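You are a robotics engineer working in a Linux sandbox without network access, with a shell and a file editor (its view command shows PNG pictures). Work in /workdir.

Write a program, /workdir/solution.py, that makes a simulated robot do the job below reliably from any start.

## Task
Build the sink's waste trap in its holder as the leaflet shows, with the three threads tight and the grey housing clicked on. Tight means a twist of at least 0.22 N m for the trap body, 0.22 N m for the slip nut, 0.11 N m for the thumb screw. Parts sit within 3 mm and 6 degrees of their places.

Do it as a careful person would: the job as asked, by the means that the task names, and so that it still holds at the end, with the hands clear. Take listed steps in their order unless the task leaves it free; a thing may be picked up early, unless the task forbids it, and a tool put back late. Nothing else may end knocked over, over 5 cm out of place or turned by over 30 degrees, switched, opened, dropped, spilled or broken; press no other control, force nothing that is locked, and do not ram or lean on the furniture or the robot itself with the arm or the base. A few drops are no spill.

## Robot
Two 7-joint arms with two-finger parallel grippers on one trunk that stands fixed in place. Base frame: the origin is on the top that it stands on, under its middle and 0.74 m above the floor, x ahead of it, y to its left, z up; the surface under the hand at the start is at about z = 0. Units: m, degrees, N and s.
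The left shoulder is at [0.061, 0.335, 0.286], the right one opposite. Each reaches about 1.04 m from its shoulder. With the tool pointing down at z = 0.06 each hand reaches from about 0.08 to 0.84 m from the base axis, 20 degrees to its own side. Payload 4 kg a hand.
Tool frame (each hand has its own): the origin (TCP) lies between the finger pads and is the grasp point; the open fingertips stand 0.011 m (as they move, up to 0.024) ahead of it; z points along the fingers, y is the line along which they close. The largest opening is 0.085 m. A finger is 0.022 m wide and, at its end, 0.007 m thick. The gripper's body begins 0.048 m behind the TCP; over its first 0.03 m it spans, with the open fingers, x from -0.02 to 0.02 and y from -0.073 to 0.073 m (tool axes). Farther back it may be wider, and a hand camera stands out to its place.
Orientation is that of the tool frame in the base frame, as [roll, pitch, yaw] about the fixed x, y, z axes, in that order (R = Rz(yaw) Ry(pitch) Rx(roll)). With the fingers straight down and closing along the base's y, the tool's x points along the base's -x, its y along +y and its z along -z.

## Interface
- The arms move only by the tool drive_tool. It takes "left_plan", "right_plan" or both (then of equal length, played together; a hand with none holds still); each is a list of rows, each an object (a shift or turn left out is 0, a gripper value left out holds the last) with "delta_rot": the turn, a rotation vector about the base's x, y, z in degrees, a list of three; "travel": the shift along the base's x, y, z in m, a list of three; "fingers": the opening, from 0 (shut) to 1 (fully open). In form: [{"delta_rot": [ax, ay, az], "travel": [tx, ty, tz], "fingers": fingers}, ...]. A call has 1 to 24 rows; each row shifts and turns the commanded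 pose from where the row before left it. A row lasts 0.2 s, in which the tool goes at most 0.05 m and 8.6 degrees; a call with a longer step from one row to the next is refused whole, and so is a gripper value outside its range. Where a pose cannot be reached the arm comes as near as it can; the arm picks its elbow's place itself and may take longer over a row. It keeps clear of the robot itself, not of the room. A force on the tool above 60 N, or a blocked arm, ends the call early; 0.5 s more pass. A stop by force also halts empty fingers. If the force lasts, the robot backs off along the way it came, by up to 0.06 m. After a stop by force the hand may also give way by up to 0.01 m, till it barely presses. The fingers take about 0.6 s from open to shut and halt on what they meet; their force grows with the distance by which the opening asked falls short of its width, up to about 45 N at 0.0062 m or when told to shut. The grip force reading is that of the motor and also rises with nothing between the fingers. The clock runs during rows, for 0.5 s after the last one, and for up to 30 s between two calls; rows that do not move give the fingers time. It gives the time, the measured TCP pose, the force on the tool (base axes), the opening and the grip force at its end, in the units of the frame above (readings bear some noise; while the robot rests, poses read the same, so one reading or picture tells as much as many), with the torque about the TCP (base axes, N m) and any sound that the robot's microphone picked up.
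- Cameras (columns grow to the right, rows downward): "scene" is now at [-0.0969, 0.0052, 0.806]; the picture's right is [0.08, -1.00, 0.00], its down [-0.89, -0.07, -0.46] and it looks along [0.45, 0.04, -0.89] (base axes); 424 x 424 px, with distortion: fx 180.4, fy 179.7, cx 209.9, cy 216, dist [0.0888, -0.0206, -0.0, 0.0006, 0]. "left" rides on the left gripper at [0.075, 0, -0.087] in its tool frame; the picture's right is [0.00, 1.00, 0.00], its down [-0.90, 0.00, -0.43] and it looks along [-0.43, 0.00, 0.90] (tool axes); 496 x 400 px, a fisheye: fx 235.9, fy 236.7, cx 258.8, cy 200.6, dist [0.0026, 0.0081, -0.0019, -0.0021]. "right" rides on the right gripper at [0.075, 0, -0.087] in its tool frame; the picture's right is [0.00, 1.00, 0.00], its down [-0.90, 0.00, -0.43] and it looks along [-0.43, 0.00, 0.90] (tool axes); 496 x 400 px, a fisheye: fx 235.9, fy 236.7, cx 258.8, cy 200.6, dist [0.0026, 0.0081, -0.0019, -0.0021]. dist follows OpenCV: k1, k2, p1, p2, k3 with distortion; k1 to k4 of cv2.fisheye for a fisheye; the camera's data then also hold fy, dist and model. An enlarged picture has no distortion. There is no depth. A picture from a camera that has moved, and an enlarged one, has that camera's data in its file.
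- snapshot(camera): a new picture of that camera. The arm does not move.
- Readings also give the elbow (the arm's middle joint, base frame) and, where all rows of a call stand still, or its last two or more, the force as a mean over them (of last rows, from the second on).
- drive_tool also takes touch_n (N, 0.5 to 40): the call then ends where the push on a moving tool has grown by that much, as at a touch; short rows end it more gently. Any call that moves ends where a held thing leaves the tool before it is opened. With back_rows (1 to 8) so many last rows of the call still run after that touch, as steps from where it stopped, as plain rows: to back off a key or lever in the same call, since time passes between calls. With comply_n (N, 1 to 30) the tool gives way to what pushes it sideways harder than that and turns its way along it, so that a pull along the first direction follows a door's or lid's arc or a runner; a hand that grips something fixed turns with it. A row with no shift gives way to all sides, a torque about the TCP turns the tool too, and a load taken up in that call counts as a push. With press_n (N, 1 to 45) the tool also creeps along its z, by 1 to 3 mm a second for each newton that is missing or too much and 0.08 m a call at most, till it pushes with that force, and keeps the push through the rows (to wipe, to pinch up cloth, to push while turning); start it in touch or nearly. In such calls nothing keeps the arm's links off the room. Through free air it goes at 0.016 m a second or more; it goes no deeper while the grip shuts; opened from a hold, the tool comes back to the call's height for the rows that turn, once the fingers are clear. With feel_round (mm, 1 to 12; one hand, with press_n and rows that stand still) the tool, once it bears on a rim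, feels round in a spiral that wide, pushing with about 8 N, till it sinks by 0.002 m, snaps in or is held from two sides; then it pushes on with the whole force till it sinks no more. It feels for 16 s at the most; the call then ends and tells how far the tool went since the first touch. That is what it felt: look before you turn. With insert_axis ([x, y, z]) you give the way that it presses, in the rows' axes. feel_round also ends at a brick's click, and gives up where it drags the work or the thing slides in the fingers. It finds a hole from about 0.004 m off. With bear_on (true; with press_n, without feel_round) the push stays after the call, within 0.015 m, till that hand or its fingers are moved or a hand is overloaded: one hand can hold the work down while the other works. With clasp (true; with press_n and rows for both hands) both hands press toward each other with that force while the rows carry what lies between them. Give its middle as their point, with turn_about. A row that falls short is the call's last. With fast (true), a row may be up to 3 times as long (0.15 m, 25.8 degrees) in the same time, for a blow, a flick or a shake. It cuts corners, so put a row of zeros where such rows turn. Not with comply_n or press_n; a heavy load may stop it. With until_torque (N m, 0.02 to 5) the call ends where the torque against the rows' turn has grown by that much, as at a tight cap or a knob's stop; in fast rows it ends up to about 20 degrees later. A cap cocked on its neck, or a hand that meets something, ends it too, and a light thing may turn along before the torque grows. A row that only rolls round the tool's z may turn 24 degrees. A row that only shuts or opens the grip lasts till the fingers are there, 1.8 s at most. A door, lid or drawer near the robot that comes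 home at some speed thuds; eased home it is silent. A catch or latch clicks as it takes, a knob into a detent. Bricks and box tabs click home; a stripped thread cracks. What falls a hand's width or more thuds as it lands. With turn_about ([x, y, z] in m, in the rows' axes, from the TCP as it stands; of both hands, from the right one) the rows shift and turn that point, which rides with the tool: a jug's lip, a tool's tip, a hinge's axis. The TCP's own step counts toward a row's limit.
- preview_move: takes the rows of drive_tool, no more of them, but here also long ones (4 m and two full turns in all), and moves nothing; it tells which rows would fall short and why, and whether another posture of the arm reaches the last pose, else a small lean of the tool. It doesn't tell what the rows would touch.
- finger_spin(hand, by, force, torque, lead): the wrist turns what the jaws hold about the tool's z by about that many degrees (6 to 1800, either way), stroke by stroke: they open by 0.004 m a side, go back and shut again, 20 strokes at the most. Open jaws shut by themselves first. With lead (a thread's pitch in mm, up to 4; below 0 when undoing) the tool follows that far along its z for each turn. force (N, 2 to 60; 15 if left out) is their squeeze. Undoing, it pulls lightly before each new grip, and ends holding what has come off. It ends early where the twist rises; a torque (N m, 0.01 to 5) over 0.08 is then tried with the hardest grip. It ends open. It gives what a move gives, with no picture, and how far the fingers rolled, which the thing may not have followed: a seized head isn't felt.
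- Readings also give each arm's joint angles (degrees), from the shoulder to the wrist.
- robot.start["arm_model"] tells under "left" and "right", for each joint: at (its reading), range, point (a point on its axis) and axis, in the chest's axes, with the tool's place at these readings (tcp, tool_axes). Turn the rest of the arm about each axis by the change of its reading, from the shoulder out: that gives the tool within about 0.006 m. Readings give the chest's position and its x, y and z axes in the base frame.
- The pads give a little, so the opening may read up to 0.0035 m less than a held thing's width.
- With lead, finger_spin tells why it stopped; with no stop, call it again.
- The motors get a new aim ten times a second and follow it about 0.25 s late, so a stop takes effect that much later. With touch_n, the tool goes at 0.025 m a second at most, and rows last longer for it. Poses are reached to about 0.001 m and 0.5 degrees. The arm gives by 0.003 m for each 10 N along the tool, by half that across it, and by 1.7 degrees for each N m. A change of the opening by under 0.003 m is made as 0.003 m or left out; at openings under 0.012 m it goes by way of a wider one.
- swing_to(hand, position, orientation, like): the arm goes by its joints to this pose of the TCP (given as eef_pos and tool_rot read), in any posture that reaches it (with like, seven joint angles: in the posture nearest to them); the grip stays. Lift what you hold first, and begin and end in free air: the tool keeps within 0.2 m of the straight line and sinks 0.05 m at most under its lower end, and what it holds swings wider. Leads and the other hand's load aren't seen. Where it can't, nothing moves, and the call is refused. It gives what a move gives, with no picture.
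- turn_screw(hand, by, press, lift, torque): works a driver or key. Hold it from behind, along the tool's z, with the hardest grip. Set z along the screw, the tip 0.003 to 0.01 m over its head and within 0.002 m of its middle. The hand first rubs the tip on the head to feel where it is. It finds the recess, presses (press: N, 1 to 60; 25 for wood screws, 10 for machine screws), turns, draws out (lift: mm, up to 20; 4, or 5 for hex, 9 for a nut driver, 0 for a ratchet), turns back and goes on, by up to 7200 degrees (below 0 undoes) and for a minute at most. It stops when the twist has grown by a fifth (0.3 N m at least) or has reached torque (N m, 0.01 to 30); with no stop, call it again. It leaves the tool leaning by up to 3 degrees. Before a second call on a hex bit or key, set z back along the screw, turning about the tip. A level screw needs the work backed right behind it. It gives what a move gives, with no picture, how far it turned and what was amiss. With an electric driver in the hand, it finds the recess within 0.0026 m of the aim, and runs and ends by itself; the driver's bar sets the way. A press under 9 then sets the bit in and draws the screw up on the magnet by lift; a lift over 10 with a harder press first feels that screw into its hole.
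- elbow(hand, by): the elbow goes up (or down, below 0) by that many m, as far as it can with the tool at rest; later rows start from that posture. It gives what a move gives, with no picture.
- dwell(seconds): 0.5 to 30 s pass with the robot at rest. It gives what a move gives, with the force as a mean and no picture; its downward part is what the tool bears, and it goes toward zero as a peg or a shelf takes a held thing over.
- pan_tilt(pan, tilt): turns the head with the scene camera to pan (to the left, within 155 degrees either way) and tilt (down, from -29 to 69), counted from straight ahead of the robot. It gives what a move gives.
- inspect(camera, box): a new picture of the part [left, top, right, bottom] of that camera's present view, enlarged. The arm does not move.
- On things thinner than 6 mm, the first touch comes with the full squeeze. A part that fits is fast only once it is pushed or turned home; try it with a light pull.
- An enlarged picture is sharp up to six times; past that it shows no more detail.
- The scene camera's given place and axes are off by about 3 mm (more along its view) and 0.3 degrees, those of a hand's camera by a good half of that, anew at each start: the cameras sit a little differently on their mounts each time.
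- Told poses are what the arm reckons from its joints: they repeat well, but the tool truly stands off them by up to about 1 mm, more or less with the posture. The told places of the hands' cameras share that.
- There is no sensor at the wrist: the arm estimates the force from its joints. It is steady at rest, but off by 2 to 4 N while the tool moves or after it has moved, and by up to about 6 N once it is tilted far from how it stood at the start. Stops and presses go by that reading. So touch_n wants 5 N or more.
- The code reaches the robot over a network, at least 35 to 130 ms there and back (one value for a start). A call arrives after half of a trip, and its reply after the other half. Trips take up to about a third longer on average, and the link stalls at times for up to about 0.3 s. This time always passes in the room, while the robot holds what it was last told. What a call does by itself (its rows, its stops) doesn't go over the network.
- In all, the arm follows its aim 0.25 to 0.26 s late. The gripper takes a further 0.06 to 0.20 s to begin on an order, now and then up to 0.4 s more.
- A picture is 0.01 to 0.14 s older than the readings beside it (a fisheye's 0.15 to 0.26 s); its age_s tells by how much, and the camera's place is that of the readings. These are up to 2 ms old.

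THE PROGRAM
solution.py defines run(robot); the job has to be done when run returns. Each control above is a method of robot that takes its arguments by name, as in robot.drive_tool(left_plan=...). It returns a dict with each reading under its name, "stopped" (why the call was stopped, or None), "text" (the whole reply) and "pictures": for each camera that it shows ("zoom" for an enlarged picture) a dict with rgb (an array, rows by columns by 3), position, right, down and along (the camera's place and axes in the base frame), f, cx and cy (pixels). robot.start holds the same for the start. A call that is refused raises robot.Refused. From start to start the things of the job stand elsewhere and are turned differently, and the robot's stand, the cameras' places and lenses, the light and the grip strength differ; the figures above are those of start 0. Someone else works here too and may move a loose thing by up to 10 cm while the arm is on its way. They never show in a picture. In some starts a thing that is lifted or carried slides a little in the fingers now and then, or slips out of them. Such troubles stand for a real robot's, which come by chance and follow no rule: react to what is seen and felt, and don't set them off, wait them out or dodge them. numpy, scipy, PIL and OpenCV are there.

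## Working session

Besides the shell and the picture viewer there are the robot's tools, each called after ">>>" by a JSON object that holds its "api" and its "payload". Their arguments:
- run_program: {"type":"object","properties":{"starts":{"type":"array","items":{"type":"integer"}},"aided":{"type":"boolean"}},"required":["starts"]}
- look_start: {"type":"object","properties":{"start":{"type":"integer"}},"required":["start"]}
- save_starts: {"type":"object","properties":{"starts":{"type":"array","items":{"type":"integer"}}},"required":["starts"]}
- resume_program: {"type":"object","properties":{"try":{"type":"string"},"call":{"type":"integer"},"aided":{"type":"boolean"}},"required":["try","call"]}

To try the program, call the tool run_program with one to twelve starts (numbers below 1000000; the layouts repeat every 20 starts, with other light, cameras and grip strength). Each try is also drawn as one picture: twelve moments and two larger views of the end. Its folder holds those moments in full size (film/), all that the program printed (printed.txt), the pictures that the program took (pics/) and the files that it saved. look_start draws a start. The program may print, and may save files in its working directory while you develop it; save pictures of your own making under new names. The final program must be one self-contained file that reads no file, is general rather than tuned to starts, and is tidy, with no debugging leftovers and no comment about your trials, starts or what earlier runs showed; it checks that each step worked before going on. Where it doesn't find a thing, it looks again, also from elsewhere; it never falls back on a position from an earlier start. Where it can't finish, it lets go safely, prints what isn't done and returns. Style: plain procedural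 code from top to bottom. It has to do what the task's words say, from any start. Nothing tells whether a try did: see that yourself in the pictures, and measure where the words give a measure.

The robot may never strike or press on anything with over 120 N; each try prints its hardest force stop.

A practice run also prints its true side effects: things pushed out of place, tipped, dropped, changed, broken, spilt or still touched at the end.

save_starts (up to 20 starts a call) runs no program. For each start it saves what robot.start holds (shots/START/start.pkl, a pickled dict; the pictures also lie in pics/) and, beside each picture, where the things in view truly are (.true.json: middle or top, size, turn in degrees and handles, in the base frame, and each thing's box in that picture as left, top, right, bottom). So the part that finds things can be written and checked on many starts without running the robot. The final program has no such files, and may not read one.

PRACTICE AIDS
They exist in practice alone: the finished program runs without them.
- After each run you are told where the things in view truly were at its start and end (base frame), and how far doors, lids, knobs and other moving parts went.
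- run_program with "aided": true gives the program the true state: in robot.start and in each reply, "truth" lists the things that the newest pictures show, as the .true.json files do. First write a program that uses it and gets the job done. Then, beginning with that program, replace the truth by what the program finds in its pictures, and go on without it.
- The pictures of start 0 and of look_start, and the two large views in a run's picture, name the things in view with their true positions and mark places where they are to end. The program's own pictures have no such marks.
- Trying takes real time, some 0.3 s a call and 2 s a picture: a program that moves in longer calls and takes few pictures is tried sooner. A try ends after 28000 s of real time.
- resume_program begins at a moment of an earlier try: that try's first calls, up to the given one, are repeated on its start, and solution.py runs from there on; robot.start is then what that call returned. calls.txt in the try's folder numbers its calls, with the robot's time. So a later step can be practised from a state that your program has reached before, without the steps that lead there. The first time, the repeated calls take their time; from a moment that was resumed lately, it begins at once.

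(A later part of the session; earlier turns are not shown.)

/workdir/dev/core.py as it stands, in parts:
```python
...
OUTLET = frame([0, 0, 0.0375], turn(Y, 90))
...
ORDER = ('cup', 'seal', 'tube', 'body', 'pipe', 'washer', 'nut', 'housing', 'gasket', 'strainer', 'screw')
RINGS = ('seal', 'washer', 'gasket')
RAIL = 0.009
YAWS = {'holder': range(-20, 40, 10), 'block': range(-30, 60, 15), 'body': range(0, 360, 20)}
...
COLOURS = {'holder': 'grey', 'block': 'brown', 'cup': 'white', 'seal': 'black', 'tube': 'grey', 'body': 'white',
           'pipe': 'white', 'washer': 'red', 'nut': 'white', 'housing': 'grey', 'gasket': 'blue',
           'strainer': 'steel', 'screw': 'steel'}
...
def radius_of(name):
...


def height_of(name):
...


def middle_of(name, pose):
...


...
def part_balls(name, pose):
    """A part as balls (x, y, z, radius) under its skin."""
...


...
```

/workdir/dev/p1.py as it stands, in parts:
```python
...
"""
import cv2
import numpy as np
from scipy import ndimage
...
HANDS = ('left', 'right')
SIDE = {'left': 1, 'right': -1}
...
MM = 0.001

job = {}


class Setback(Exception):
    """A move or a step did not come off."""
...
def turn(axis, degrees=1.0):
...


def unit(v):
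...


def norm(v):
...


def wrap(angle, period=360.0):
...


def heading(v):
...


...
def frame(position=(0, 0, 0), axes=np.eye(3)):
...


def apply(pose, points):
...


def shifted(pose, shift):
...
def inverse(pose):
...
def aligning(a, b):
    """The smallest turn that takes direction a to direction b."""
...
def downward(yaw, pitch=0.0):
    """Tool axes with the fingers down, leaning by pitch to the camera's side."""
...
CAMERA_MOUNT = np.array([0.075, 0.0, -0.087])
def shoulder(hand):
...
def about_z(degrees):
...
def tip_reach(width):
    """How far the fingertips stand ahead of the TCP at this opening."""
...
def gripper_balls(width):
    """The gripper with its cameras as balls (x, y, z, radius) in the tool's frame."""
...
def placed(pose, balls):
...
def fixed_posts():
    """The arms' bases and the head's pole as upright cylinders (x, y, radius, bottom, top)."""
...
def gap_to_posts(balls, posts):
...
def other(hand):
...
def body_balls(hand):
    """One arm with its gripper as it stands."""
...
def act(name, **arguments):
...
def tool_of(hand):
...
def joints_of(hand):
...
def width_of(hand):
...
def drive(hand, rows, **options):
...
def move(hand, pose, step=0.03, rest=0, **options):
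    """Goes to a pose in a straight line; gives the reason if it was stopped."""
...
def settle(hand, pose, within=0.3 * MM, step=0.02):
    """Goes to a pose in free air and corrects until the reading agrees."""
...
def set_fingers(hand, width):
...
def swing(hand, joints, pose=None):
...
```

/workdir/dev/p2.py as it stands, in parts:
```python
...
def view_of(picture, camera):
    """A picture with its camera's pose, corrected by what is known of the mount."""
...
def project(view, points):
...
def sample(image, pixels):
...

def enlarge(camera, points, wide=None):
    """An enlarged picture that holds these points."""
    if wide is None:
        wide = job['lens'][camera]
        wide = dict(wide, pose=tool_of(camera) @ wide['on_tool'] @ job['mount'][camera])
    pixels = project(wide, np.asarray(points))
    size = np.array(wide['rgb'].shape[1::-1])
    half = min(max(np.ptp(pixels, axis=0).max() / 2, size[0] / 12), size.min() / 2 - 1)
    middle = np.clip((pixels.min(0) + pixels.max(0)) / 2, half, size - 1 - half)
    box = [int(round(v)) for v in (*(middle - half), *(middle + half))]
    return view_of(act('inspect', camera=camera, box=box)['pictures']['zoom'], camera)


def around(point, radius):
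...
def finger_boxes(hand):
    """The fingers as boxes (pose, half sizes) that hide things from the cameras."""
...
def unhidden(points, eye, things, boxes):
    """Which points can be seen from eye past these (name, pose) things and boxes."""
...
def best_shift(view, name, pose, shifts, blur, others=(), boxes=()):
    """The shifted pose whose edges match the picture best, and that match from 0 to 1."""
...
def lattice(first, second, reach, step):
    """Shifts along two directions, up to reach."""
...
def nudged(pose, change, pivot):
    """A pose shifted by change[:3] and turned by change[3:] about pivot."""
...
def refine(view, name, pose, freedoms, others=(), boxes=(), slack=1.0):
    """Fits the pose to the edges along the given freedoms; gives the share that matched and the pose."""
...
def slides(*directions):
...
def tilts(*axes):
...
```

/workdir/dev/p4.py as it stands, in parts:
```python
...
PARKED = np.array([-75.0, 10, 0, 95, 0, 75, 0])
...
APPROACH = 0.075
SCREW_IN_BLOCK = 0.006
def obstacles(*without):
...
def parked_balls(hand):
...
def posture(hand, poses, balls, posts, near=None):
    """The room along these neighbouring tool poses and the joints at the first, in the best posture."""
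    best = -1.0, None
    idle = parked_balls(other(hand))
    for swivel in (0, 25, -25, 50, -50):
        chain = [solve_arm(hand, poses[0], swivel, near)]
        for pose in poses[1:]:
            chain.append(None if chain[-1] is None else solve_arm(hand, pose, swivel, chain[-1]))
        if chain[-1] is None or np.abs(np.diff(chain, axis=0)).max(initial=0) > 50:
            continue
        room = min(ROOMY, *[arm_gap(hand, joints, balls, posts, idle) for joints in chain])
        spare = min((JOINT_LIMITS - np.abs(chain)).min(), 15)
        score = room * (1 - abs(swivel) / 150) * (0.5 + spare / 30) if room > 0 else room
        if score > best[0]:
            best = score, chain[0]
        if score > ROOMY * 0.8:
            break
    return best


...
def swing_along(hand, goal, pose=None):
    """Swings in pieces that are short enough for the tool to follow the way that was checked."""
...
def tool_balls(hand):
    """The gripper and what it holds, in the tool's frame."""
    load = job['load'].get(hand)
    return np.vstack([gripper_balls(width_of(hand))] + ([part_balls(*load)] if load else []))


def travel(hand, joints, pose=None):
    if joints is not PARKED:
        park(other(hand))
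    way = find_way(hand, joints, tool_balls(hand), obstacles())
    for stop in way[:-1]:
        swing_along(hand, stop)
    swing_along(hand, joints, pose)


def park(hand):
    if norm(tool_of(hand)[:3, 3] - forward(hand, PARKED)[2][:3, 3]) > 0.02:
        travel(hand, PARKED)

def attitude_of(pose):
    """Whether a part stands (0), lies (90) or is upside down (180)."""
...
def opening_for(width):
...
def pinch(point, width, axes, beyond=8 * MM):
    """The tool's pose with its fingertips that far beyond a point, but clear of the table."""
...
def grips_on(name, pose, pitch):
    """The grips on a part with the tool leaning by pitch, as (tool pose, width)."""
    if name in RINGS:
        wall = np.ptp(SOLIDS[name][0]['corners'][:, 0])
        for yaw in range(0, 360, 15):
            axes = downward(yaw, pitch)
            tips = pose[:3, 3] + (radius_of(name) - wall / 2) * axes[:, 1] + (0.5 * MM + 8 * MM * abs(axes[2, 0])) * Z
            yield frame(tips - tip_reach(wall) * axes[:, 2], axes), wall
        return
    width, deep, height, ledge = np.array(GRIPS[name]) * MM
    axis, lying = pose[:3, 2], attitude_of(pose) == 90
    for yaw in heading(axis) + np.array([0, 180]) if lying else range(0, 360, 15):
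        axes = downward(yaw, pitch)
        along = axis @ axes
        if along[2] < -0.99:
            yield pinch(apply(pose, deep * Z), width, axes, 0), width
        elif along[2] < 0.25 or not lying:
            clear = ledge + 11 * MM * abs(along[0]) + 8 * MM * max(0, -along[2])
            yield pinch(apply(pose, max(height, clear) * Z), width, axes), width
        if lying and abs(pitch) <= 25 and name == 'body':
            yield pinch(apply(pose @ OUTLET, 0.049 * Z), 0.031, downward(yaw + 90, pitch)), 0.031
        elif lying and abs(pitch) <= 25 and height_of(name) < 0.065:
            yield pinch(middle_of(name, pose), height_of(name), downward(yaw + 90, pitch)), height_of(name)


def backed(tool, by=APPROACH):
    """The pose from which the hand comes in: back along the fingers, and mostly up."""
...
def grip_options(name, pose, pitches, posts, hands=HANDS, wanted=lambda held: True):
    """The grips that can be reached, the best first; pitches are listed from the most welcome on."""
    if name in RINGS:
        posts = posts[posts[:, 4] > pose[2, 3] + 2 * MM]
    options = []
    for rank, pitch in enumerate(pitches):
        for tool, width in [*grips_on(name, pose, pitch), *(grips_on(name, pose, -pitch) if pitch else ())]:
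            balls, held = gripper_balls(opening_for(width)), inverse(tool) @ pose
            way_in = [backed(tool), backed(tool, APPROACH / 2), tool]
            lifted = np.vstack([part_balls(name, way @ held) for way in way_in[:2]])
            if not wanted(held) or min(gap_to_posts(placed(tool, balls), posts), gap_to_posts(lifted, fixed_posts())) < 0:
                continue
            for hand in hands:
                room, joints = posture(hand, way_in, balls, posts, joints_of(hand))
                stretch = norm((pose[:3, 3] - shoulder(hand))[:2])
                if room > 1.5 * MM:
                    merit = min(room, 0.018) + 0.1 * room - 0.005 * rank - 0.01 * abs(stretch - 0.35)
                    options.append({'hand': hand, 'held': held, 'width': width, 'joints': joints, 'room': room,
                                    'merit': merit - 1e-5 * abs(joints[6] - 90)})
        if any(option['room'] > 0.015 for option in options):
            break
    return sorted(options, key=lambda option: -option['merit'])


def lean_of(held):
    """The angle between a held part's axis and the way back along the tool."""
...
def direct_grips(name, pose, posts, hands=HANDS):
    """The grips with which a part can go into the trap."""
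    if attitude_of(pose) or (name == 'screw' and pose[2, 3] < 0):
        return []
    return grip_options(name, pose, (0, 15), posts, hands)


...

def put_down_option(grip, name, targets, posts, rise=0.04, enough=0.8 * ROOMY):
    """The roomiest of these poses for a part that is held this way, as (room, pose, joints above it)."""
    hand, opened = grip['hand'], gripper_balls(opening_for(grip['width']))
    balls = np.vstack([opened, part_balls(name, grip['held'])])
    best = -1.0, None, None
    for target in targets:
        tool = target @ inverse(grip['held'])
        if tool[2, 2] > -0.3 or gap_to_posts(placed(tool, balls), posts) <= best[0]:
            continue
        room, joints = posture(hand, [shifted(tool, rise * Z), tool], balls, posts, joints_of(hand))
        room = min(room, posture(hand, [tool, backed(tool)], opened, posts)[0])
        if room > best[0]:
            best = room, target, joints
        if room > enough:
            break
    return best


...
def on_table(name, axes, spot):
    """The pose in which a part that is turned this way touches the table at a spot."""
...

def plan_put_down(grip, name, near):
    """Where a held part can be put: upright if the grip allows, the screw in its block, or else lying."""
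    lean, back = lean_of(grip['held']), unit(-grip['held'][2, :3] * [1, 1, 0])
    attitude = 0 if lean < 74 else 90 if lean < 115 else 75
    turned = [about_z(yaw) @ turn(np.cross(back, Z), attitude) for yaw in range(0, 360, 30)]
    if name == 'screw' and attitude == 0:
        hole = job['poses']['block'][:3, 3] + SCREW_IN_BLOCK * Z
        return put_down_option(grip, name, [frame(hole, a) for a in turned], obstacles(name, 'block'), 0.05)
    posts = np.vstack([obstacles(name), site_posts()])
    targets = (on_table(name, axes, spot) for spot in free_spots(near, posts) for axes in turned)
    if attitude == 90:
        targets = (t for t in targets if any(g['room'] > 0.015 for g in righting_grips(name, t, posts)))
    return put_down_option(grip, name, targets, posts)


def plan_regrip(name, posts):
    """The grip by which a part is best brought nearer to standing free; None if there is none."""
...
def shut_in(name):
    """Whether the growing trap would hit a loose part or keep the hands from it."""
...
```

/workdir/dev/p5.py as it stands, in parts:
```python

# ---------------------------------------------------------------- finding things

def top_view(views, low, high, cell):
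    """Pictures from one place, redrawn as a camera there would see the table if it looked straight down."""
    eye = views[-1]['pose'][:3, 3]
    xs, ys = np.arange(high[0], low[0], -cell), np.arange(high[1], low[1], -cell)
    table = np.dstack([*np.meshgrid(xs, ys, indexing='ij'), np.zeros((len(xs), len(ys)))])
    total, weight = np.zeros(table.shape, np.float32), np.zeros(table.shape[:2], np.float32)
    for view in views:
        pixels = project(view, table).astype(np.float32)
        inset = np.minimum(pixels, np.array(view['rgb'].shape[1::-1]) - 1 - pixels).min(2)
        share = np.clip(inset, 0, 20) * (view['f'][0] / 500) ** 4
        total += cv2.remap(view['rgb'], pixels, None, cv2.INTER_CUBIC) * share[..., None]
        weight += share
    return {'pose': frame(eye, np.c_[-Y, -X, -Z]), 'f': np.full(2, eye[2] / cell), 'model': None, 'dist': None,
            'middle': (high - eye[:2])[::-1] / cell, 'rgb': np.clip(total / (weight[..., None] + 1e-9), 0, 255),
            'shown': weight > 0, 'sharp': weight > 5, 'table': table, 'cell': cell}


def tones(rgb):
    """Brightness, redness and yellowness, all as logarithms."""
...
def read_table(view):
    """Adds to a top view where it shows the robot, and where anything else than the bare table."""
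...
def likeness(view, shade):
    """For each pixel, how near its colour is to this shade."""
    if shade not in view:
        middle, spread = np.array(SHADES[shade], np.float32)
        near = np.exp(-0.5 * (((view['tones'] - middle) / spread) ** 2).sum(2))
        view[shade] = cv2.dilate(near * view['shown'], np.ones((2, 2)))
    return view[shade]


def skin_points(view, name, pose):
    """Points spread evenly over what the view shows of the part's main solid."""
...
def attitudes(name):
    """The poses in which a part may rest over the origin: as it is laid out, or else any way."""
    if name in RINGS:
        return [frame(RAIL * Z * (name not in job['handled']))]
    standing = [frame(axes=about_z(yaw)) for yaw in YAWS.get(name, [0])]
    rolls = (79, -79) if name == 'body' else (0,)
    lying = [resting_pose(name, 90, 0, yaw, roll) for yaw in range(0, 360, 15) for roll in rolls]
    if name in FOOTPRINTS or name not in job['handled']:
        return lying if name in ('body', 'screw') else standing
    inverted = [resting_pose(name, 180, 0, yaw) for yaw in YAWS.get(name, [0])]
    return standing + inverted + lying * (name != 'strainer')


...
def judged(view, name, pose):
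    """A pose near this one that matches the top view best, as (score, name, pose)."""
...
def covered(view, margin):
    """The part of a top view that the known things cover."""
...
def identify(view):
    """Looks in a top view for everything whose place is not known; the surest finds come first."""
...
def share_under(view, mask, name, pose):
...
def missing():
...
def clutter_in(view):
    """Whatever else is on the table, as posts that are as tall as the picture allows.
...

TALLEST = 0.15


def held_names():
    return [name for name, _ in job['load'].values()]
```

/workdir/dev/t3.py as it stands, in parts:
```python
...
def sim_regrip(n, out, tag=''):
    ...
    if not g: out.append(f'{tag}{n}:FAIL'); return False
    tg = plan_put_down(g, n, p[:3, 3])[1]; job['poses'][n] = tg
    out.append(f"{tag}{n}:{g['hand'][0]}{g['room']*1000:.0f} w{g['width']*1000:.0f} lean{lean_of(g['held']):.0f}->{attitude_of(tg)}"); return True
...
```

View /tmp/m.png

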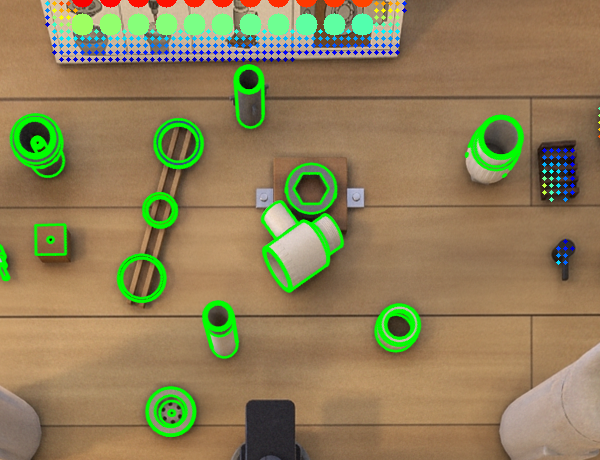

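```bash
cd /workdir/dev; python3 - <<'E'
s=open('p4.py').read()
s=s.replace("""            yield pinch(apply(pose @ OUTLET, 0.049 * Z), 0.031, downward(yaw + 90, pitch)), 0.031
""","""            yield pinch(apply(pose @ OUTLET, 0.049 * Z), 0.031, downward(yaw + 90, pitch)), 0.031
            if along[2] > -0.05:
                yield pinch(apply(pose, 0.006 * Z), 0.057, axes), 0.057
""")
s=s.replace("""    idle = parked_balls(other(hand))
""","""    idle = body_balls(other(hand)) if job['steadying'] == other(hand) else parked_balls(other(hand))
""")
s=s.replace("""    load = job['load'].get(hand)
    return np.vstack([gripper_balls(width_of(hand))] + ([part_balls(*load)] if load else []))
""","""    grip = job['load'].get(hand)
    return np.vstack([gripper_balls(width_of(hand))] + ([part_balls(grip['name'], grip['held'])] if grip else []))
""")
s=s.replace("    if joints is not PARKED:\n","    if joints is not PARKED and not job['steadying']:\n")
s=s.replace("""    swing_along(hand, joints, pose)


def park""","""    swing_along(hand, joints, pose)
    if joints is not PARKED:
        drive(hand, [{}] * 3)


def park""")
s=s.replace("""options.append({'hand': hand, 'held': held, 'width': width, 'joints': joints, 'room': room,
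                                    'merit'""","""options.append({'name': name, 'hand': hand, 'held': held, 'width': width, 'joints': joints,
                                    'room': room, 'merit'""")
s=s.replace("def put_down_option(grip, name, targets,","def put_down_option(grip, targets,").replace("part_balls(name, grip['held'])])\n    best","part_balls(grip['name'], grip['held'])])\n    best")
s=s.replace("def plan_put_down(grip, name, near):","def plan_put_down(grip, near):").replace("    lean, back = lean_of","    name, lean, back = grip['name'], lean_of")
s=s.replace("put_down_option(grip, name, ","put_down_option(grip, ").replace("plan_put_down(grip, name, ","plan_put_down(grip, ")
s=s.replace("    if attitude_of(pose) or (name == 'screw' and pose[2, 3] < 0):\n        return []\n    return grip_options(name, pose, (0, 15), posts, hands)","    return [] if attitude_of(pose) else grip_options(name, pose, (0, 15), posts, hands)")
open('p4.py','w').write(s)

s=open('p5.py').read()
s=s.replace("return [name for name, _ in job['load'].values()]","return [grip['name'] for grip in job['load'].values()]")
s=s.replace("[frame(RAIL * Z * (name not in job['handled']))]","[frame(RAIL * Z / (2 if name in job['handled'] else 1))]")
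s=s.replace("near * view['shown']","near * view.get('shown', True)")
s=s.replace("TALLEST = 0.15\n\n\n","")
s=s.replace("# ---------------------------------------------------------------- finding things\n","""# ---------------------------------------------------------------- finding things

CELL = 1.25 * MM
TALLEST = 0.15
LOOKOUTS = ((0.14, 0.55), (0.2, 0.02), (0.36, 0.28), (0.38, -0.12), (0.2, -0.3), (0.06, 0.17), (0.06, -0.17),
            (0.45, 0.55), (0.45, -0.45), (0.12, -0.58), (0.58, 0.1))

""")
s=s.replace("def top_view(views, low, high, cell):","def top_view(views, low, high, cell=CELL):")
s+='''

def recheck(view):
    """Forgets the loose things that a top view shows to have left their places."""
    for name, pose in list(job['poses'].items()):
        if name != 'holder' and not in_trap(name):
            del job['poses'][name]
            hidden = share_under(view, covered(view, MM) | view['robot'] | ~view['sharp'], name, pose) > 0.3
            if hidden or judged(view, name, pose)[0] > 0.5:
                job['poses'][name] = pose
            else:
                job['last_seen'][name] = pose[:3, 3]


def survey():
    """Looks the whole table over with the head camera."""
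    for hand in HANDS:
        park(hand)
    act('pan_tilt', pan=0, tilt=63)
    wide = snapshot('scene')
    tiles = [enlarge('scene', [(x + a, y + b, 0) for a in (-0.21, 0.21) for b in (-0.2, 0.2)], wide)
             for x in (0.1, 0.48) for y in (-0.46, -0.1, 0.26, 0.6)]
    view = job['overview'] = read_table(top_view([wide, *tiles], np.array([-0.15, -0.85]), np.array([0.85, 0.9])))
    recheck(view)
    identify(view)
    job['clutter'] = clutter_in(view)


def visit(hands, tools):
    """Takes an empty hand to the first of these tool poses that has room; gives that hand, or None."""
    for tool in tools:
        for hand in hands:
            room, joints = posture(hand, [tool], tool_balls(hand), obstacles(), joints_of(hand))
            if room > 0.01 and hand not in job['load']:
                travel(hand, joints, tool)
                return hand
    return None


def look_down(spot):
    """Looks at a piece of the table with a hand camera, for what the head cannot see."""
    spot = np.array([*spot[:2], 0])
    tools = [frame(spot + 0.42 * Z - downward(yaw) @ CAMERA_MOUNT, downward(yaw))
             for yaw in (0, 45, -45, 90, -90, 135, -135, 180)]
    hand = visit(sorted(HANDS, key=lambda h: norm(shoulder(h) - spot)), tools)
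    if hand:
        views = [snapshot(hand), enlarge(hand, [spot + (a, b, 0) for a in (-0.2, 0.2) for b in (-0.2, 0.2)])]
        view = read_table(top_view(views, spot[:2] - 0.33, spot[:2] + 0.33))
        view['sharp'] &= np.abs(view['table'] - spot).max(2) < 0.23
        identify(view)
        job['clutter'] = clutter_in(job['overview'])


def search(names):
    """Makes sure that the places of these things are known."""
    def lacking():
        return [name for name in names if name in missing()]

    if lacking():
        survey()
    for spot in [job['last_seen'][name] for name in lacking() if name in job['last_seen']] + list(LOOKOUTS):
        if lacking():
            look_down(spot)
    if lacking():
        job['doubts'].clear()
        job['handled'].update(lacking())
        raise Setback(f'the {lacking()[0]} is nowhere to be seen')
'''
open('p5.py','w').write(s)

s=open('p2.py').read()
s=s.replace('''def enlarge(camera, points, wide=None):''','''def snapshot(camera):
    return view_of(act('snapshot', camera=camera)['pictures'][camera], camera)


def enlarge(camera, points, wide=None):''')
open('p2.py','w').write(s)
s=open('p1.py').read()
s=s.replace("import cv2\n","import warnings\n\nimport cv2\n").replace("job = {}\n","job = {}\nwarnings.filterwarnings('ignore', message='Gimbal lock')\n")
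open('p1.py','w').write(s)
s=open('t3.py').read()
s=s.replace("plan_put_down(g, n, ","plan_put_down(g, ").replace("now={})","now={}, steadying=None)")
open('t3.py','w').write(s)
E
cat > p6.py <<'E'


# ---------------------------------------------------------------- looking closely

GOOD_FIT = 0.35


def close_up(hand, *things, margin=8 * MM):
    """An enlarged picture of these (name, pose) things from a hand camera."""
    balls = np.vstack([part_balls(name, pose) for name, pose in things])
    view = enlarge(hand, (balls[:, None, :3] + around(0, 5 * MM + margin)).reshape(-1, 3))
    view['tones'] = tones(cv2.GaussianBlur(view['rgb'], (0, 0), 1.0)) - job['lens'][hand]['table']
    view['boxes'] = finger_boxes(hand)
    return view


def neighbours(name, pose):
    """The other things that may hide some of a part."""
    return [(n, p) for n, p in job['poses'].items()
            if n not in (name, 'holder') and norm(middle_of(n, p) - middle_of(name, pose)) < 0.1]


def best_fit(view, name, starts, shifts, freedoms, others):
    """Searches from these poses over these shifts and refines; gives the share that matched and the pose."""
    rough = [best_shift(view, name, start, shifts, 0.8, others, view['boxes']) for start in starts]
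    fits = []
    for _, pose in sorted(rough, key=lambda option: -option[0])[:2]:
        fits.append(refine(view, name, pose, freedoms(name, pose), others, view['boxes'], 1.5))
    return max(fits, key=lambda option: option[0])


def has_colour(view, name, pose, others=()):
    points = apply(pose, skin_points(view, name, pose))
    points = points[unhidden(points, view['pose'][:3, 3], others, view['boxes'])]
    return len(points) > 3 and sample(likeness(view, COLOURS[name]), project(view, points)).mean() > 0.08


def look_at(hand, name):
    """Measures a loose thing from near by; if it is not where it was, its place is forgotten."""
    pose = job['poses'].pop(name)
    middle, others = middle_of(name, pose), neighbours(name, pose)
    if name in RINGS:
        starts = [frame(pose[:3, 3] * [1, 1, 0] + height * Z) for height in (0, RAIL)]
    else:
        spins = (-20, -10, 0, 10, 20) if name in YAWS or attitude_of(pose) == 90 else (0,)
        starts = [nudged(pose, np.r_[0, 0, 0, spin * Z], middle) for spin in spins]
    view = close_up(hand, (name, pose), margin=0.016)
    quality, pose = best_fit(view, name, starts, lattice(X, Y, 0.014, 1.4 * MM), resting_freedoms, others)
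    job['last_seen'][name] = middle
    if quality < GOOD_FIT or not has_colour(view, name, pose, others):
        job['doubts'].append((name, middle))
        raise Setback(f'the {name} is not where it was seen')
    job['poses'][name] = pose
    return pose


def held_freedoms(name, pose):
    axes = () if name in RINGS else pose[:3, :3].T if name == 'body' else pose[:3, :2].T
    return slides(X, Y, Z) + tilts(*axes)


def fit_held(view, grip):
    """Measures how a part sits in the fingers, where it may have slid or turned."""
    name, tool = grip['name'], tool_of(grip['hand'])
    pose = tool @ grip['held']
    pads = apply(tool, (tip_reach(grip['width']) - 8 * MM) * Z)
    starts = [nudged(pose, np.r_[0, 0, 0, tip * tool[:3, 1]], pads) for tip in (0, -7, 7, -15, 15)]
    shifts = lattice(tool[:3, 0], tool[:3, 2], 0.014, 1.2 * MM)
    fits = [refine(view, name, pose, held_freedoms(name, pose), (), view['boxes'], 1.5),
            best_fit(view, name, starts[:1] if name in RINGS else starts, shifts, held_freedoms, ())]
    quality, pose = fits[fits[1][0] > fits[0][0] + 0.04]
    if quality < GOOD_FIT:
        raise Setback(f'the {name} cannot be made out in the fingers')
    grip['held'] = inverse(tool) @ pose
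    return pose


def solve_mount(seen):
    """The camera's offset on its mount and the holder's place that agree best with these views of it."""
    rows, values = [np.eye(8)[:6] / np.array([2.5 * MM] * 3 + [0.005] * 3)[:, None]], [np.zeros(6)]
    for told, point in seen:
        axes, ray = told[:3, :3], unit(told[:3, :3] @ point)
        weight = (np.eye(3) - 0.75 * np.outer(ray, ray)) / (0.2 * MM)
        rows.append(weight @ np.c_[axes, axes @ np.cross(np.eye(3), point).T, -X, -Y])
        values.append(weight @ (height_of('holder') * Z - apply(told, point)))
    best = np.linalg.lstsq(np.vstack(rows), np.concatenate(values), rcond=None)[0]
    return frame(best[:3], turn(np.degrees(best[3:6]))), best[6:]


def calibrate(hand):
    """Finds how a hand's camera really sits, by looking at the holder from several sides."""
    holder, seen = job['poses']['holder'], []
    for yaw, height in ((-120, 0.17), (-120, 0.08), (0, 0.08), (0, 0.17), (120, 0.17), (120, 0.08)):
        tools = [frame(holder[:3, 3] + (height + lift) * Z, downward(yaw + spin))
                 for lift in (0, 0.04) for spin in (0, 30, -30)]
        if visit([hand], tools):
            view = close_up(hand, ('holder', frame(holder[:3, 3])), margin=0)
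            starts = [holder @ frame(axes=about_z(spin)) for spin in (-6, 0, 6)]
            quality, pose = best_fit(view, 'holder', starts, lattice(X, Y, 0.014, 1.4 * MM),
                                     lambda *_: slides(X, Y, Z) + tilts(Z), neighbours('holder', holder))
            if quality > GOOD_FIT:
                seen.append((view['told'], apply(inverse(view['pose']) @ pose, height_of('holder') * Z)))
                holder = frame(pose[:3, 3] * [1, 1, 0], pose[:3, :3])
    if len(seen) < 3:
        raise Setback('the holder cannot be made out from near by')
    job['mount'][hand], place = solve_mount(seen)
    return frame([*place, 0], holder[:3, :3])


def get_bearings():
    """Finds everything, then measures the holder with both hands and corrects the head's view by it."""
    search(['holder'])
    for spot in LOOKOUTS[:2]:
        if missing():
            look_down(spot)
    holders = [calibrate(hand) for hand in HANDS]
    shift = np.mean(holders, 0)[:3, 3] - job['poses']['holder'][:3, 3]
    eye = job['overview']['pose']
    for name, pose in job['poses'].items():
        if judged(job['overview'], name, pose)[0] > 0.56:
            job['poses'][name] = shifted(pose, shift)
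    job['poses']['holder'] = frame(np.mean(holders, 0)[:3, 3], holders[0][:3, :3])
    job['mount']['scene'] = frame(shift @ job['head_axes'])
    job['overview'].update(pose=shifted(eye, shift), table=job['overview']['table'] + shift)
    job['clutter'] = clutter_in(job['overview'])


# ---------------------------------------------------------------- taking and putting down

def creep(hand, pose, touch=8, step=5 * MM):
    """Goes slowly to a pose; gives how far short of it a touch stopped the hand."""
    stopped = move(hand, pose, step, touch_n=touch)
    if hand in job['load'] and not holding(hand):
        raise Setback(f"the {job['load'][hand]['name']} has slipped out")
    return norm(pose[:3, 3] - tool_of(hand)[:3, 3]) if stopped else 0.0


def holding(hand):
    width = job['load'][hand]['width']
    return max(width - 5 * MM, 3 * MM) < width_of(hand) < width + 6 * MM


def reach_in(hand, tool):
    """Brings open fingers down around a part."""
    if creep(hand, backed(tool, 2 * MM), touch=10) > 4 * MM:
        raise Setback('something is in the way of the fingers')
    settle(hand, tool)


def squeeze(grip):
    set_fingers(grip['hand'], max(grip['width'] - 0.01, 0))


def approach(grip):
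    """Takes the open hand to a part, measures the part, and gives the tool's pose for the grip."""
    hand, name = grip['hand'], grip['name']
    set_fingers(hand, opening_for(grip['width']))
    travel(hand, grip['joints'], backed(job['poses'][name] @ inverse(grip['held'])))
    pose = look_in_trap(hand, name) if in_trap(name) else look_at(hand, name)
    return pose @ inverse(grip['held'])


def pick_up(grip):
    hand, name = grip['hand'], grip['name']
    tool = approach(grip)
    pose = job['poses'][name]
    job['handled'].add(name)
    if name in RINGS and pose[2, 3] < 3 * MM:
        creep(hand, shifted(tool, 4 * MM * Z))
        creep(hand, shifted(tool, -4 * MM * Z), touch=6, step=MM)
        move(hand, shifted(tool_of(hand), 0.5 * MM * Z), rest=2)
    else:
        reach_in(hand, tool)
    squeeze(grip)
    job['load'][hand] = dict(grip, held=inverse(tool_of(hand)) @ job['poses'].pop(name))
    if not holding(hand):
        raise Setback(f'the fingers did not get hold of the {name}')
    lift_clear(hand)
    if not holding(hand):
        raise Setback(f'the {name} has slipped out')


def lift_clear(hand):
    """Lifts a held part out of whatever it may be in, and goes on along the way that the hand came."""
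    grip = job['load'][hand]
    balls = part_balls(grip['name'], tool_of(hand) @ grip['held'])
    posts = obstacles()[len(fixed_posts()):]
    below = np.hypot(*(posts[:, :2] - balls[:, :2].mean(0)).T) < posts[:, 2] + 0.005
    rise = max(posts[below, 4].max(initial=0) + 6 * MM - (balls[:, 2] - balls[:, 3]).min(), 0)
    away = backed(tool_of(hand), max(0.02, 0.06 - rise))
    if move(hand, shifted(tool_of(hand), rise * Z), 0.008) or move(hand, shifted(away, rise * Z), 0.012, rest=2):
        raise Setback(f"the {grip['name']} could not be lifted")


def let_go(hand, rise=APPROACH):
    """Opens the fingers and backs off; the part is taken to stay where it was held."""
    grip = job['load'].pop(hand)
    pose = job['poses'][grip['name']] = tool_of(hand) @ grip['held']
    job['last_seen'][grip['name']] = pose[:3, 3]
    set_fingers(hand, opening_for(grip['width']))
    move(hand, backed(tool_of(hand), rise), 0.012, rest=3)


def stood_upright(pose, place):
    return frame(place, aligning(pose[:3, 2], Z) @ pose[:3, :3])


def put_down(hand):
    """Puts a held part on a free spot of the table, or the screw in its block."""
    grip = job['load'][hand]
    name = grip['name']
    if name == 'screw':
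        search(['block'])
    room, target, joints = plan_put_down(grip, tool_of(hand)[:3, 3] * [1, 1, 0])
    if room < 1.5 * MM:
        raise Setback(f'there is no room to put the {name} down')
    in_block = name == 'screw' and attitude_of(target) == 0
    travel(hand, joints, shifted(target, (0.05 if in_block else 0.04) * Z) @ inverse(grip['held']))
    if in_block:
        target = frame(look_at(hand, 'block')[:3, 3] + SCREW_IN_BLOCK * Z, target[:3, :3])
    pose = fit_held(close_up(hand, (name, tool_of(hand) @ grip['held']), margin=0.014), grip)
    if attitude_of(target) == 0:
        target = stood_upright(pose, target[:3, 3])
    else:
        target = on_table(name, aligning(pose[:3, 2], target[:3, 2]) @ pose[:3, :3], middle_of(name, target) * [1, 1, 0])
    tool = target @ inverse(grip['held'])
    settle(hand, shifted(tool, (0.02 if in_block else 0.012) * Z), step=0.008)
    short = creep(hand, shifted(tool, -3 * MM * Z), touch=6, step=2 * MM)
    if in_block and short > 8 * MM:
        feel_for_hole(hand)
        short = creep(hand, shifted(tool_of(hand), (tool[2, 3] - tool_of(hand)[2, 3] - 3 * MM) * Z), 6, 2 * MM)
    if short > 8 * MM:
        raise Setback(f'something is in the way under the {name}')
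    let_go(hand)
    pose = job['poses'][name]
    job['poses'][name] = stood_upright(pose, [*pose[:2, 3], target[2, 3]]) if attitude_of(target) == 0 else \
        on_table(name, aligning(pose[:3, 2], pose[:3, 2] * [1, 1, 0]) @ pose[:3, :3], middle_of(name, pose) * [1, 1, 0])
    look_at(hand, name)


def feel_for_hole(hand):
    drive(hand, [{}] * 3, press_n=8, feel_round=4, insert_axis=[0, 0, -1])


def regrip(name):
    """Takes a part and puts it down in a better way; if it is boxed in, a neighbour is moved instead."""
    place = job['poses'][name][:3, 3]
    loose = [n for n in ORDER if n in job['poses'] and n not in RINGS and not in_trap(n)]
    for candidate in sorted({name, *loose}, key=lambda n: norm(job['poses'][n][:3, 3] - place)):
        grip = plan_regrip(candidate, obstacles(candidate)) if norm(job['poses'][candidate][:3, 3] - place) < 0.15 else None
        if grip:
            pick_up(grip)
            return put_down(grip['hand'])
    raise Setback(f'no hand can get at the {name}')


def fetch(name):
    """Gets a part into a hand, upright and held from above; gives the grip."""
    for _ in range(5):
        for hand, grip in list(job['load'].items()):
            if grip['name'] == name and lean_of(grip['held']) < 28:
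                return grip
            put_down(hand)
        search([name])
        grips = direct_grips(name, job['poses'][name], obstacles(name, *(job['built'] if in_trap(name) else ())))
        if grips:
            pick_up(grips[0])
        else:
            regrip(name)
    raise Setback(f'the {name} could not be taken from above')


def withdraw():
    """After a setback, takes the hands out of the work; a part that is still held stays in its hand."""
    for hand in sorted(HANDS, key=lambda h: h == job['steadying']):
        tool = tool_of(hand)
        try:
            if hand in job['load'] and not holding(hand):
                grip = job['load'].pop(hand)
                job['last_seen'][grip['name']] = (tool @ grip['held'])[:3, 3]
            if hand in job['load']:
                if gap_to_posts(placed(tool, tool_balls(hand)), obstacles()) < 0.01 or tool[2, 3] < 0.1:
                    lift_clear(hand)
            elif hand == job['steadying']:
                release_housing()
            elif tool[2, 3] < 0.3:
                set_fingers(hand, min(width_of(hand) + 0.008 * (job['now'][hand + '_gripper_force'] > 5), 0.085))
                creep(hand, backed(tool, 0.06), touch=15)
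        except Setback as trouble:
            print(f'While backing off: {trouble}.')
E
cat > p7.py <<'E'


# ---------------------------------------------------------------- building

# Heights of each part's lower end above the table, in mm: where it first meets the trap,
# the highest at which it counts as put in, and its seat; then the part that guides it.
STEPS = {'cup': (23, 14, 12, 'holder'), 'seal': (74, 59.5, 57.3, 'cup'), 'tube': (74, 39, 37, 'cup'),
         'body': (74, 69.5, 61, 'cup'), 'pipe': (143, 99, 97, 'body'), 'washer': (193, 145.5, 143, 'pipe'),
         'nut': (193, 149.5, 129, 'pipe'), 'housing': (193, 178.5, 175, 'pipe'),
         'gasket': (221, 219, 217.4, 'housing'), 'strainer': (222, 215, 213, 'housing'),
         'screw': (216, 208, 200, 'strainer')}
# Pitch in mm, the twist to tighten to and the least twist that counts as tight.
THREADS = {'body': (2, 0.45, 0.22), 'nut': (2, 0.42, 0.22), 'screw': (1, 0.2, 0.11)}
ATTEMPTS = 8


def heights_of(name):
    return np.array(STEPS[name][:3]) * MM


def on_axis(height, axes=np.eye(3)):
    return frame(job['poses']['holder'][:3, 3] + height * Z, axes)


def near_axis(place, within):
    return 'holder' in job['poses'] and norm((place - job['poses']['holder'][:3, 3])[:2]) < within


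def in_trap(name):
    return name in STEPS and name in job['poses'] and near_axis(job['poses'][name][:3, 3], 0.012)


def put_in(name):
    return in_trap(name) and job['poses'][name][2, 3] < heights_of(name)[1] and job['poses'][name][2, 2] > 0.995


def look_in_trap(hand, name):
    """Measures a part on the trap, at whatever height it sits; if it is not there, its place is forgotten."""
    meets, _, seat = heights_of(name)
    guide = job['poses'][STEPS[name][3]]
    last = job['poses'].pop(name, np.eye(4))
    pose = frame([*guide[:2, 3], seat], about_z(heading(last[:3, 0])))
    view = close_up(hand, (name, pose), (name, frame([*guide[:2, 3], meets], pose[:3, :3])))
    others = [(n, job['poses'][n]) for n in job['built']]
    spins = range(0, 360, 15) if name == 'body' else (0,)
    heights = np.arange(seat - 2 * MM, meets + 6 * MM, 3 * MM) if name != 'body' else (seat, seat + 6 * MM, meets)
    starts = [frame([*guide[:2, 3], z], about_z(spin)) for z in heights for spin in spins]
    starts = [start for start in starts if has_colour(view, name, start, others)]
    shifts = np.vstack([lattice(X, Y, 1.5 * MM, 0.75 * MM) + z * MM * Z for z in (-1, 0, 1)])
    quality = 0.0
    if starts:
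        quality, pose = best_fit(view, name, starts, shifts, lambda *_: slides(X, Y, Z) + tilts(*[Z] * (name == 'body')), others)
    if quality < GOOD_FIT or not near_axis(pose[:3, 3], 5 * MM):
        job['last_seen'][name] = job['poses']['holder'][:3, 3] + 0.07 * -X
        raise Setback(f'the {name} is not to be seen on the trap')
    job['poses'][name] = pose
    return pose


def stand_over_trap(name):
    """Takes an empty hand to where it can see this part on the trap."""
    top = heights_of(name)[0] + height_of(name)
    tools = [on_axis(top + lift, downward(yaw)) for lift in (0.06, 0.1) for yaw in range(0, 360, 45)]
    hand = visit(sorted(HANDS, key=lambda h: norm((tool_of(h) - tools[0])[:3, 3])), tools)
    if not hand:
        raise Setback('no hand can get over the trap')
    return hand


def line_up(grip):
    """Brings a held part to just above the trap, by a picture that shows both; gives its pose there."""
    hand, name = grip['hand'], grip['name']
    meets, put, _ = heights_of(name)
    guide = STEPS[name][3]
    top = max(job['poses'][n][2, 3] + height_of(n) for n in ['holder', *job['built']])
    if name == 'body':
        yaws = heading(job['poses']['holder'][:3, 0]) - 70 + np.array([0, *np.outer(range(30, 180, 30), (1, -1)).ravel()])
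    else:
        yaws = heading((tool_of(hand) @ grip['held'])[:3, 0]) + wrap(np.arange(0, 360, 30))
    low = meets if name in RINGS else put
    rise = top + 0.025 - low
    room, target, joints = put_down_option(grip, [on_axis(low, about_z(yaw)) for yaw in yaws],
                                           obstacles('holder', *job['built']), rise, 0.012)
    if room < 1.5 * MM:
        raise Setback('there is no room for the hand at the trap')
    travel(hand, joints, shifted(target, rise * Z) @ inverse(grip['held']))
    pose = fit_held(close_up(hand, (name, tool_of(hand) @ grip['held']), margin=0.014), grip)
    place = job['poses'][guide][:2, 3]
    for gap in (0.012, 0.012, 0.012):
        tool = stood_upright(pose, [*place, meets + gap]) @ inverse(grip['held'])
        if creep(hand, shifted(tool, (tool_of(hand)[2, 3] - tool[2, 3]) * Z)) or creep(hand, tool):
            raise Setback(f'the {name} touched something on its way in')
        drive(hand, [{}] * 3)
        view = close_up(hand, (name, tool_of(hand) @ grip['held']), (guide, job['poses'][guide]), margin=3 * MM)
        before = grip['held']
        pose = fit_held(view, grip)
        others = [(name, pose), *[(n, job['poses'][n]) for n in job['built'] if n != guide]]
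        quality, seen = refine(view, guide, job['poses'][guide], slides(X, Y), others, view['boxes'], 1.5)
        if quality > GOOD_FIT and near_axis(seen[:3, 3], 4 * MM):
            place = seen[:2, 3]
        if norm((before - grip['held'])[:3] * [0.03, 0.03, 0.03, 1]) < 2 * MM:
            break
    pose = stood_upright(pose, [*place, meets + 2 * MM])
    settle(hand, pose @ inverse(grip['held']), step=0.004)
    return pose


def height_held(grip):
    return (tool_of(grip['hand']) @ grip['held'])[2, 3]


def lower(grip, height):
    """Lowers a held part straight down until it touches or is at this height."""
    hand = grip['hand']
    creep(hand, shifted(tool_of(hand), (height - height_held(grip)) * Z), touch=6, step=2 * MM)
    return height_held(grip)


def find_hexagon(grip):
    """Turns the cup on the holder's rim under a light push until its foot drops in."""
    hand = grip['hand']
    way = -np.sign(joints_of(hand)[6]) * -SIDE[hand] or 1
    for _ in range(10):
        if height_held(grip) < heights_of('cup')[0] - 2.2 * MM:
            return
        foot = (tool_of(hand) @ grip['held'])[:3, 3] - tool_of(hand)[:3, 3]
        drive(hand, [{'delta_rot': [0, 0, 1.4 * way]}] * 5, press_n=7, insert_axis=[0, 0, -1], turn_about=foot.tolist())


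def set_in(grip):
    """Puts a held part on the trap, as far as it goes by itself, and lets go of it."""
    hand, name = grip['hand'], grip['name']
    meets, put, seat = heights_of(name)
    pose = line_up(grip)
    if name in RINGS:
        settle(hand, frame([*pose[:2, 3], meets + 0.7 * MM], pose[:3, :3]) @ inverse(grip['held']))
    else:
        for helper in (find_hexagon if name == 'cup' else None, feel_for_hole, None):
            if lower(grip, seat - 2 * MM) < put or not (helper or name != 'cup'):
                break
            if helper:
                helper(grip if helper is find_hexagon else hand)
        if height_held(grip) > put:
            raise Setback(f'the {name} does not go in')
    let_go(hand, 0.05)
    if name in RINGS:
        job['poses'].pop(name)
        return settle_ring(hand, name)
    look_in_trap(hand, name)


def settle_ring(hand, name):
    """Looks for a ring on its seat; one that has caught on the way down is centred between the fingers."""
    meets, put, _ = heights_of(name)
    guide = job['poses'][STEPS[name][3]]
    for spin in (0, 90, 45, None):
        try:
            height = look_in_trap(hand, name)[2, 3]
        except Setback:
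            height = meets
        if height < put:
            return
        if spin is not None:
            width = 2 * radius_of(name) + MM
            axes = downward(heading(tool_of(hand)[:3, 1]) - 90 + spin * -np.sign(joints_of(hand)[6]) * -SIDE[hand])
            tool = pinch([*guide[:2, 3], height], width, axes, 2 * MM)
            set_fingers(hand, width + 0.022)
            settle(hand, backed(tool, 0.05))
            reach_in(hand, tool)
            set_fingers(hand, width)
            set_fingers(hand, width + 0.022)
            move(hand, backed(tool, 0.05), 0.012, rest=3)
    job['poses'].pop(name, None)
    raise Setback(f'the {name} has not slid to its seat')


def grip_in_trap(name, hands=HANDS):
    """Brings open fingers around a part on the trap, from straight above; gives the grip."""
    posts = obstacles(name, 'holder', *job['built'])
    grips = grip_options(name, job['poses'][name], (0,), posts, hands)
    if not grips:
        raise Setback(f'no hand can get at the {name} on the trap')
    near = [grip for grip in grips if norm(tool_of(grip['hand'])[:3, 3] - job['poses'][name][:3, 3]) < 0.25]
    grip = max(near or grips, key=lambda g: min(g['room'], 0.012) - 3e-5 * abs(g['joints'][6]))
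    axes = (job['poses'][name] @ inverse(grip['held']))[:3, :3]
    reach_in(grip['hand'], frame(approach(grip)[:3, 3], axes))
    return grip


def hold_housing():
    """One hand takes the housing from the side, so that it does not turn with the screw."""
    options = []
    balls, posts = gripper_balls(0.068), obstacles(*ORDER[ORDER.index('pipe'):])
    for hand in HANDS:
        for yaw in range(0, 360, 10):
            tool = pinch(job['poses']['housing'][:3, 3] + 5 * MM * Z, 0.04, downward(yaw, 89))
            outside = shifted(tool, -0.08 * tool[:3, 2])
            room, joints = posture(hand, [outside, tool], balls, posts)
            options.append((room - 0.005 * abs(tool[0, 2]), hand, joints, outside, tool))
    room, hand, joints, outside, tool = max(options, key=lambda option: option[0])
    if room < 0:
        raise Setback('no hand can hold the housing')
    set_fingers(hand, 0.068)
    travel(hand, joints, outside)
    job['steadying'] = hand
    pose = job['poses']['housing']
    view = close_up(hand, ('housing', pose))
    quality, seen = refine(view, 'housing', pose, slides(X, Y), neighbours('housing', pose), view['boxes'], 1.5)
    tool = shifted(tool, (seen - pose)[:3, 3] * (quality > GOOD_FIT))
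    if creep(hand, tool, touch=10) > 3 * MM:
        raise Setback('something is in the way beside the housing')
    settle(hand, tool)
    set_fingers(hand, 0.03)
    if abs(width_of(hand) - 0.039) > 4 * MM:
        raise Setback('the fingers did not get hold of the housing')


def release_housing():
    hand = job['steadying']
    set_fingers(hand, 0.068)
    tool = tool_of(hand)
    inside = 0.08 + (tool[:3, 3] - job['poses']['housing'][:3, 3]) @ tool[:3, 2]
    move(hand, shifted(tool, -max(inside, 0) * tool[:3, 2]), 0.012)
    job['steadying'] = None


def tighten(name):
    """Spins a threaded part down until the twist says that it is tight, and checks its height."""
    pitch, torque, _ = THREADS[name]
    if name == 'screw':
        hold_housing()
    grip = grip_in_trap(name, [hand for hand in HANDS if hand != job['steadying']])
    hand, centre, tight = grip['hand'], tool_of(grip['hand'])[:2, 3], 0
    lowest = tool_of(hand)[2, 3] - job['poses'][name][2, 3] + heights_of(name)[2]
    for _ in range(9):
        reply = act('finger_spin', hand=hand, by=90 if tight else 720, force=20, torque=torque, lead=pitch)
        tool = tool_of(hand)
        if reply['stopped'] and 'torque asked' not in reply['stopped']:
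            raise Setback(f"the {name} could not be turned: {reply['stopped']}")
        tight = tight + 1 if reply['stopped'] else 0
        if tight == 2:
            break
        settle(hand, frame([*centre, max(tool[2, 3], lowest)], aligning(tool[:3, 2], -Z) @ tool[:3, :3]))
    set_fingers(hand, opening_for(grip['width']))
    move(hand, backed(tool_of(hand), 0.06), 0.012, rest=3)
    height = look_in_trap(hand, name)[2, 3]
    if job['steadying']:
        park(hand)
        release_housing()
    if tight < 2 or height > heights_of(name)[2] + 2.5 * MM:
        raise Setback(f'the {name} is not tight yet')


def click_housing():
    """Pushes the housing straight down on the pipe until it is heard to click."""
    grip = grip_in_trap('housing')
    hand, heard = grip['hand'], None
    squeeze(grip)
    for push in (15, 22, 30, 38):
        heard = drive(hand, [{}] * 6, press_n=push, insert_axis=[0, 0, -1]).get('heard')
        if heard:
            break
    set_fingers(hand, opening_for(grip['width']))
    move(hand, backed(tool_of(hand), 0.05), 0.012, rest=3)
    height = look_in_trap(hand, 'housing')[2, 3]
    job['pushes'] += 1
    if height > heights_of('housing')[2] + 2 * MM or not (heard or job['pushes'] > 1):
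        raise Setback('the housing has not clicked on')


def clear_site(names):
    """Moves the loose parts that the growing trap would shut in."""
    for name in names:
        if name in job['poses'] and not job['load'] and name not in job['cleared'] and shut_in(name):
            regrip(name)
        job['cleared'].add(name)


def install(name):
    if name in ('cup', 'body'):
        clear_site(['body'] if name == 'cup' else ORDER[ORDER.index('pipe'):])
    if name in missing() and near_axis(job['last_seen'].get(name, -X), 0.05):
        hand = stand_over_trap(name)
        settle_ring(hand, name) if name in RINGS else look_in_trap(hand, name)
    if not put_in(name):
        set_in(fetch(name))
    if not put_in(name):
        raise Setback(f'the {name} sits too high')
    if name in THREADS:
        tighten(name)
    elif name == 'housing':
        click_housing()
    job['built'].append(name)


def persist(step, *arguments):
    """Does a step, and after each setback backs off and tries again."""
    for _ in range(ATTEMPTS):
        try:
            step(*arguments)
            return True
        except Setback as trouble:
            print(f'Setback: {trouble}.')
            withdraw()
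    return False


def begin(robot):
    job.update(robot=robot, now=robot.start, mount={camera: np.eye(4) for camera in (*HANDS, 'scene')}, lens={},
               poses={}, clutter=np.zeros((0, 5)), rail=np.zeros((0, 5)), load={}, steadying=None, built=[],
               handled=set(), cleared=set(), doubts=[], last_seen={}, pushes=0)
    for hand in HANDS:
        lens = job['lens'][hand] = view_of(robot.start['pictures'][hand], hand)
        lens['on_tool'] = inverse(tool_of(hand)) @ lens['told']
        tone = tones(lens['rgb']).reshape(-1, 3)
        lens['table'] = np.median(tone[(tone[:, 1] > 0.03) & (tone[:, 2] > 0.12)], 0)


def clear_the_view():
    """Draws both hands back from over the work and swings them aside."""
    rows = [{'travel': [-0.03, 0, 0.03]}] * 3
    act('drive_tool', left_plan=rows, right_plan=rows)
    for hand in HANDS:
        swing(hand, PARKED)


def leave_off():
    """Puts down what is still held and takes the hands aside."""
    for hand in list(job['load']):
        put_down(hand)
    for hand in HANDS:
        park(hand)


def run(robot):
    begin(robot)
    if persist(clear_the_view) and persist(get_bearings):
        for name in ORDER:
            if not persist(install, name):
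                break
    persist(leave_off)
    left = [name for name in ORDER if name not in job['built']]
    print('Not done: ' + ', '.join(left) + '.' if left else 'The trap is built, tight and clicked on.')
E
python3 - <<'E'
s=open('/workdir/dev/p5.py').read()
s=s.replace("    wide = snapshot('scene')\n","    wide = snapshot('scene')\n    job['head_axes'] = wide['told'][:3, :3]\n")
open('/workdir/dev/p5.py','w').write(s)
E
```

```text
(no output)
```

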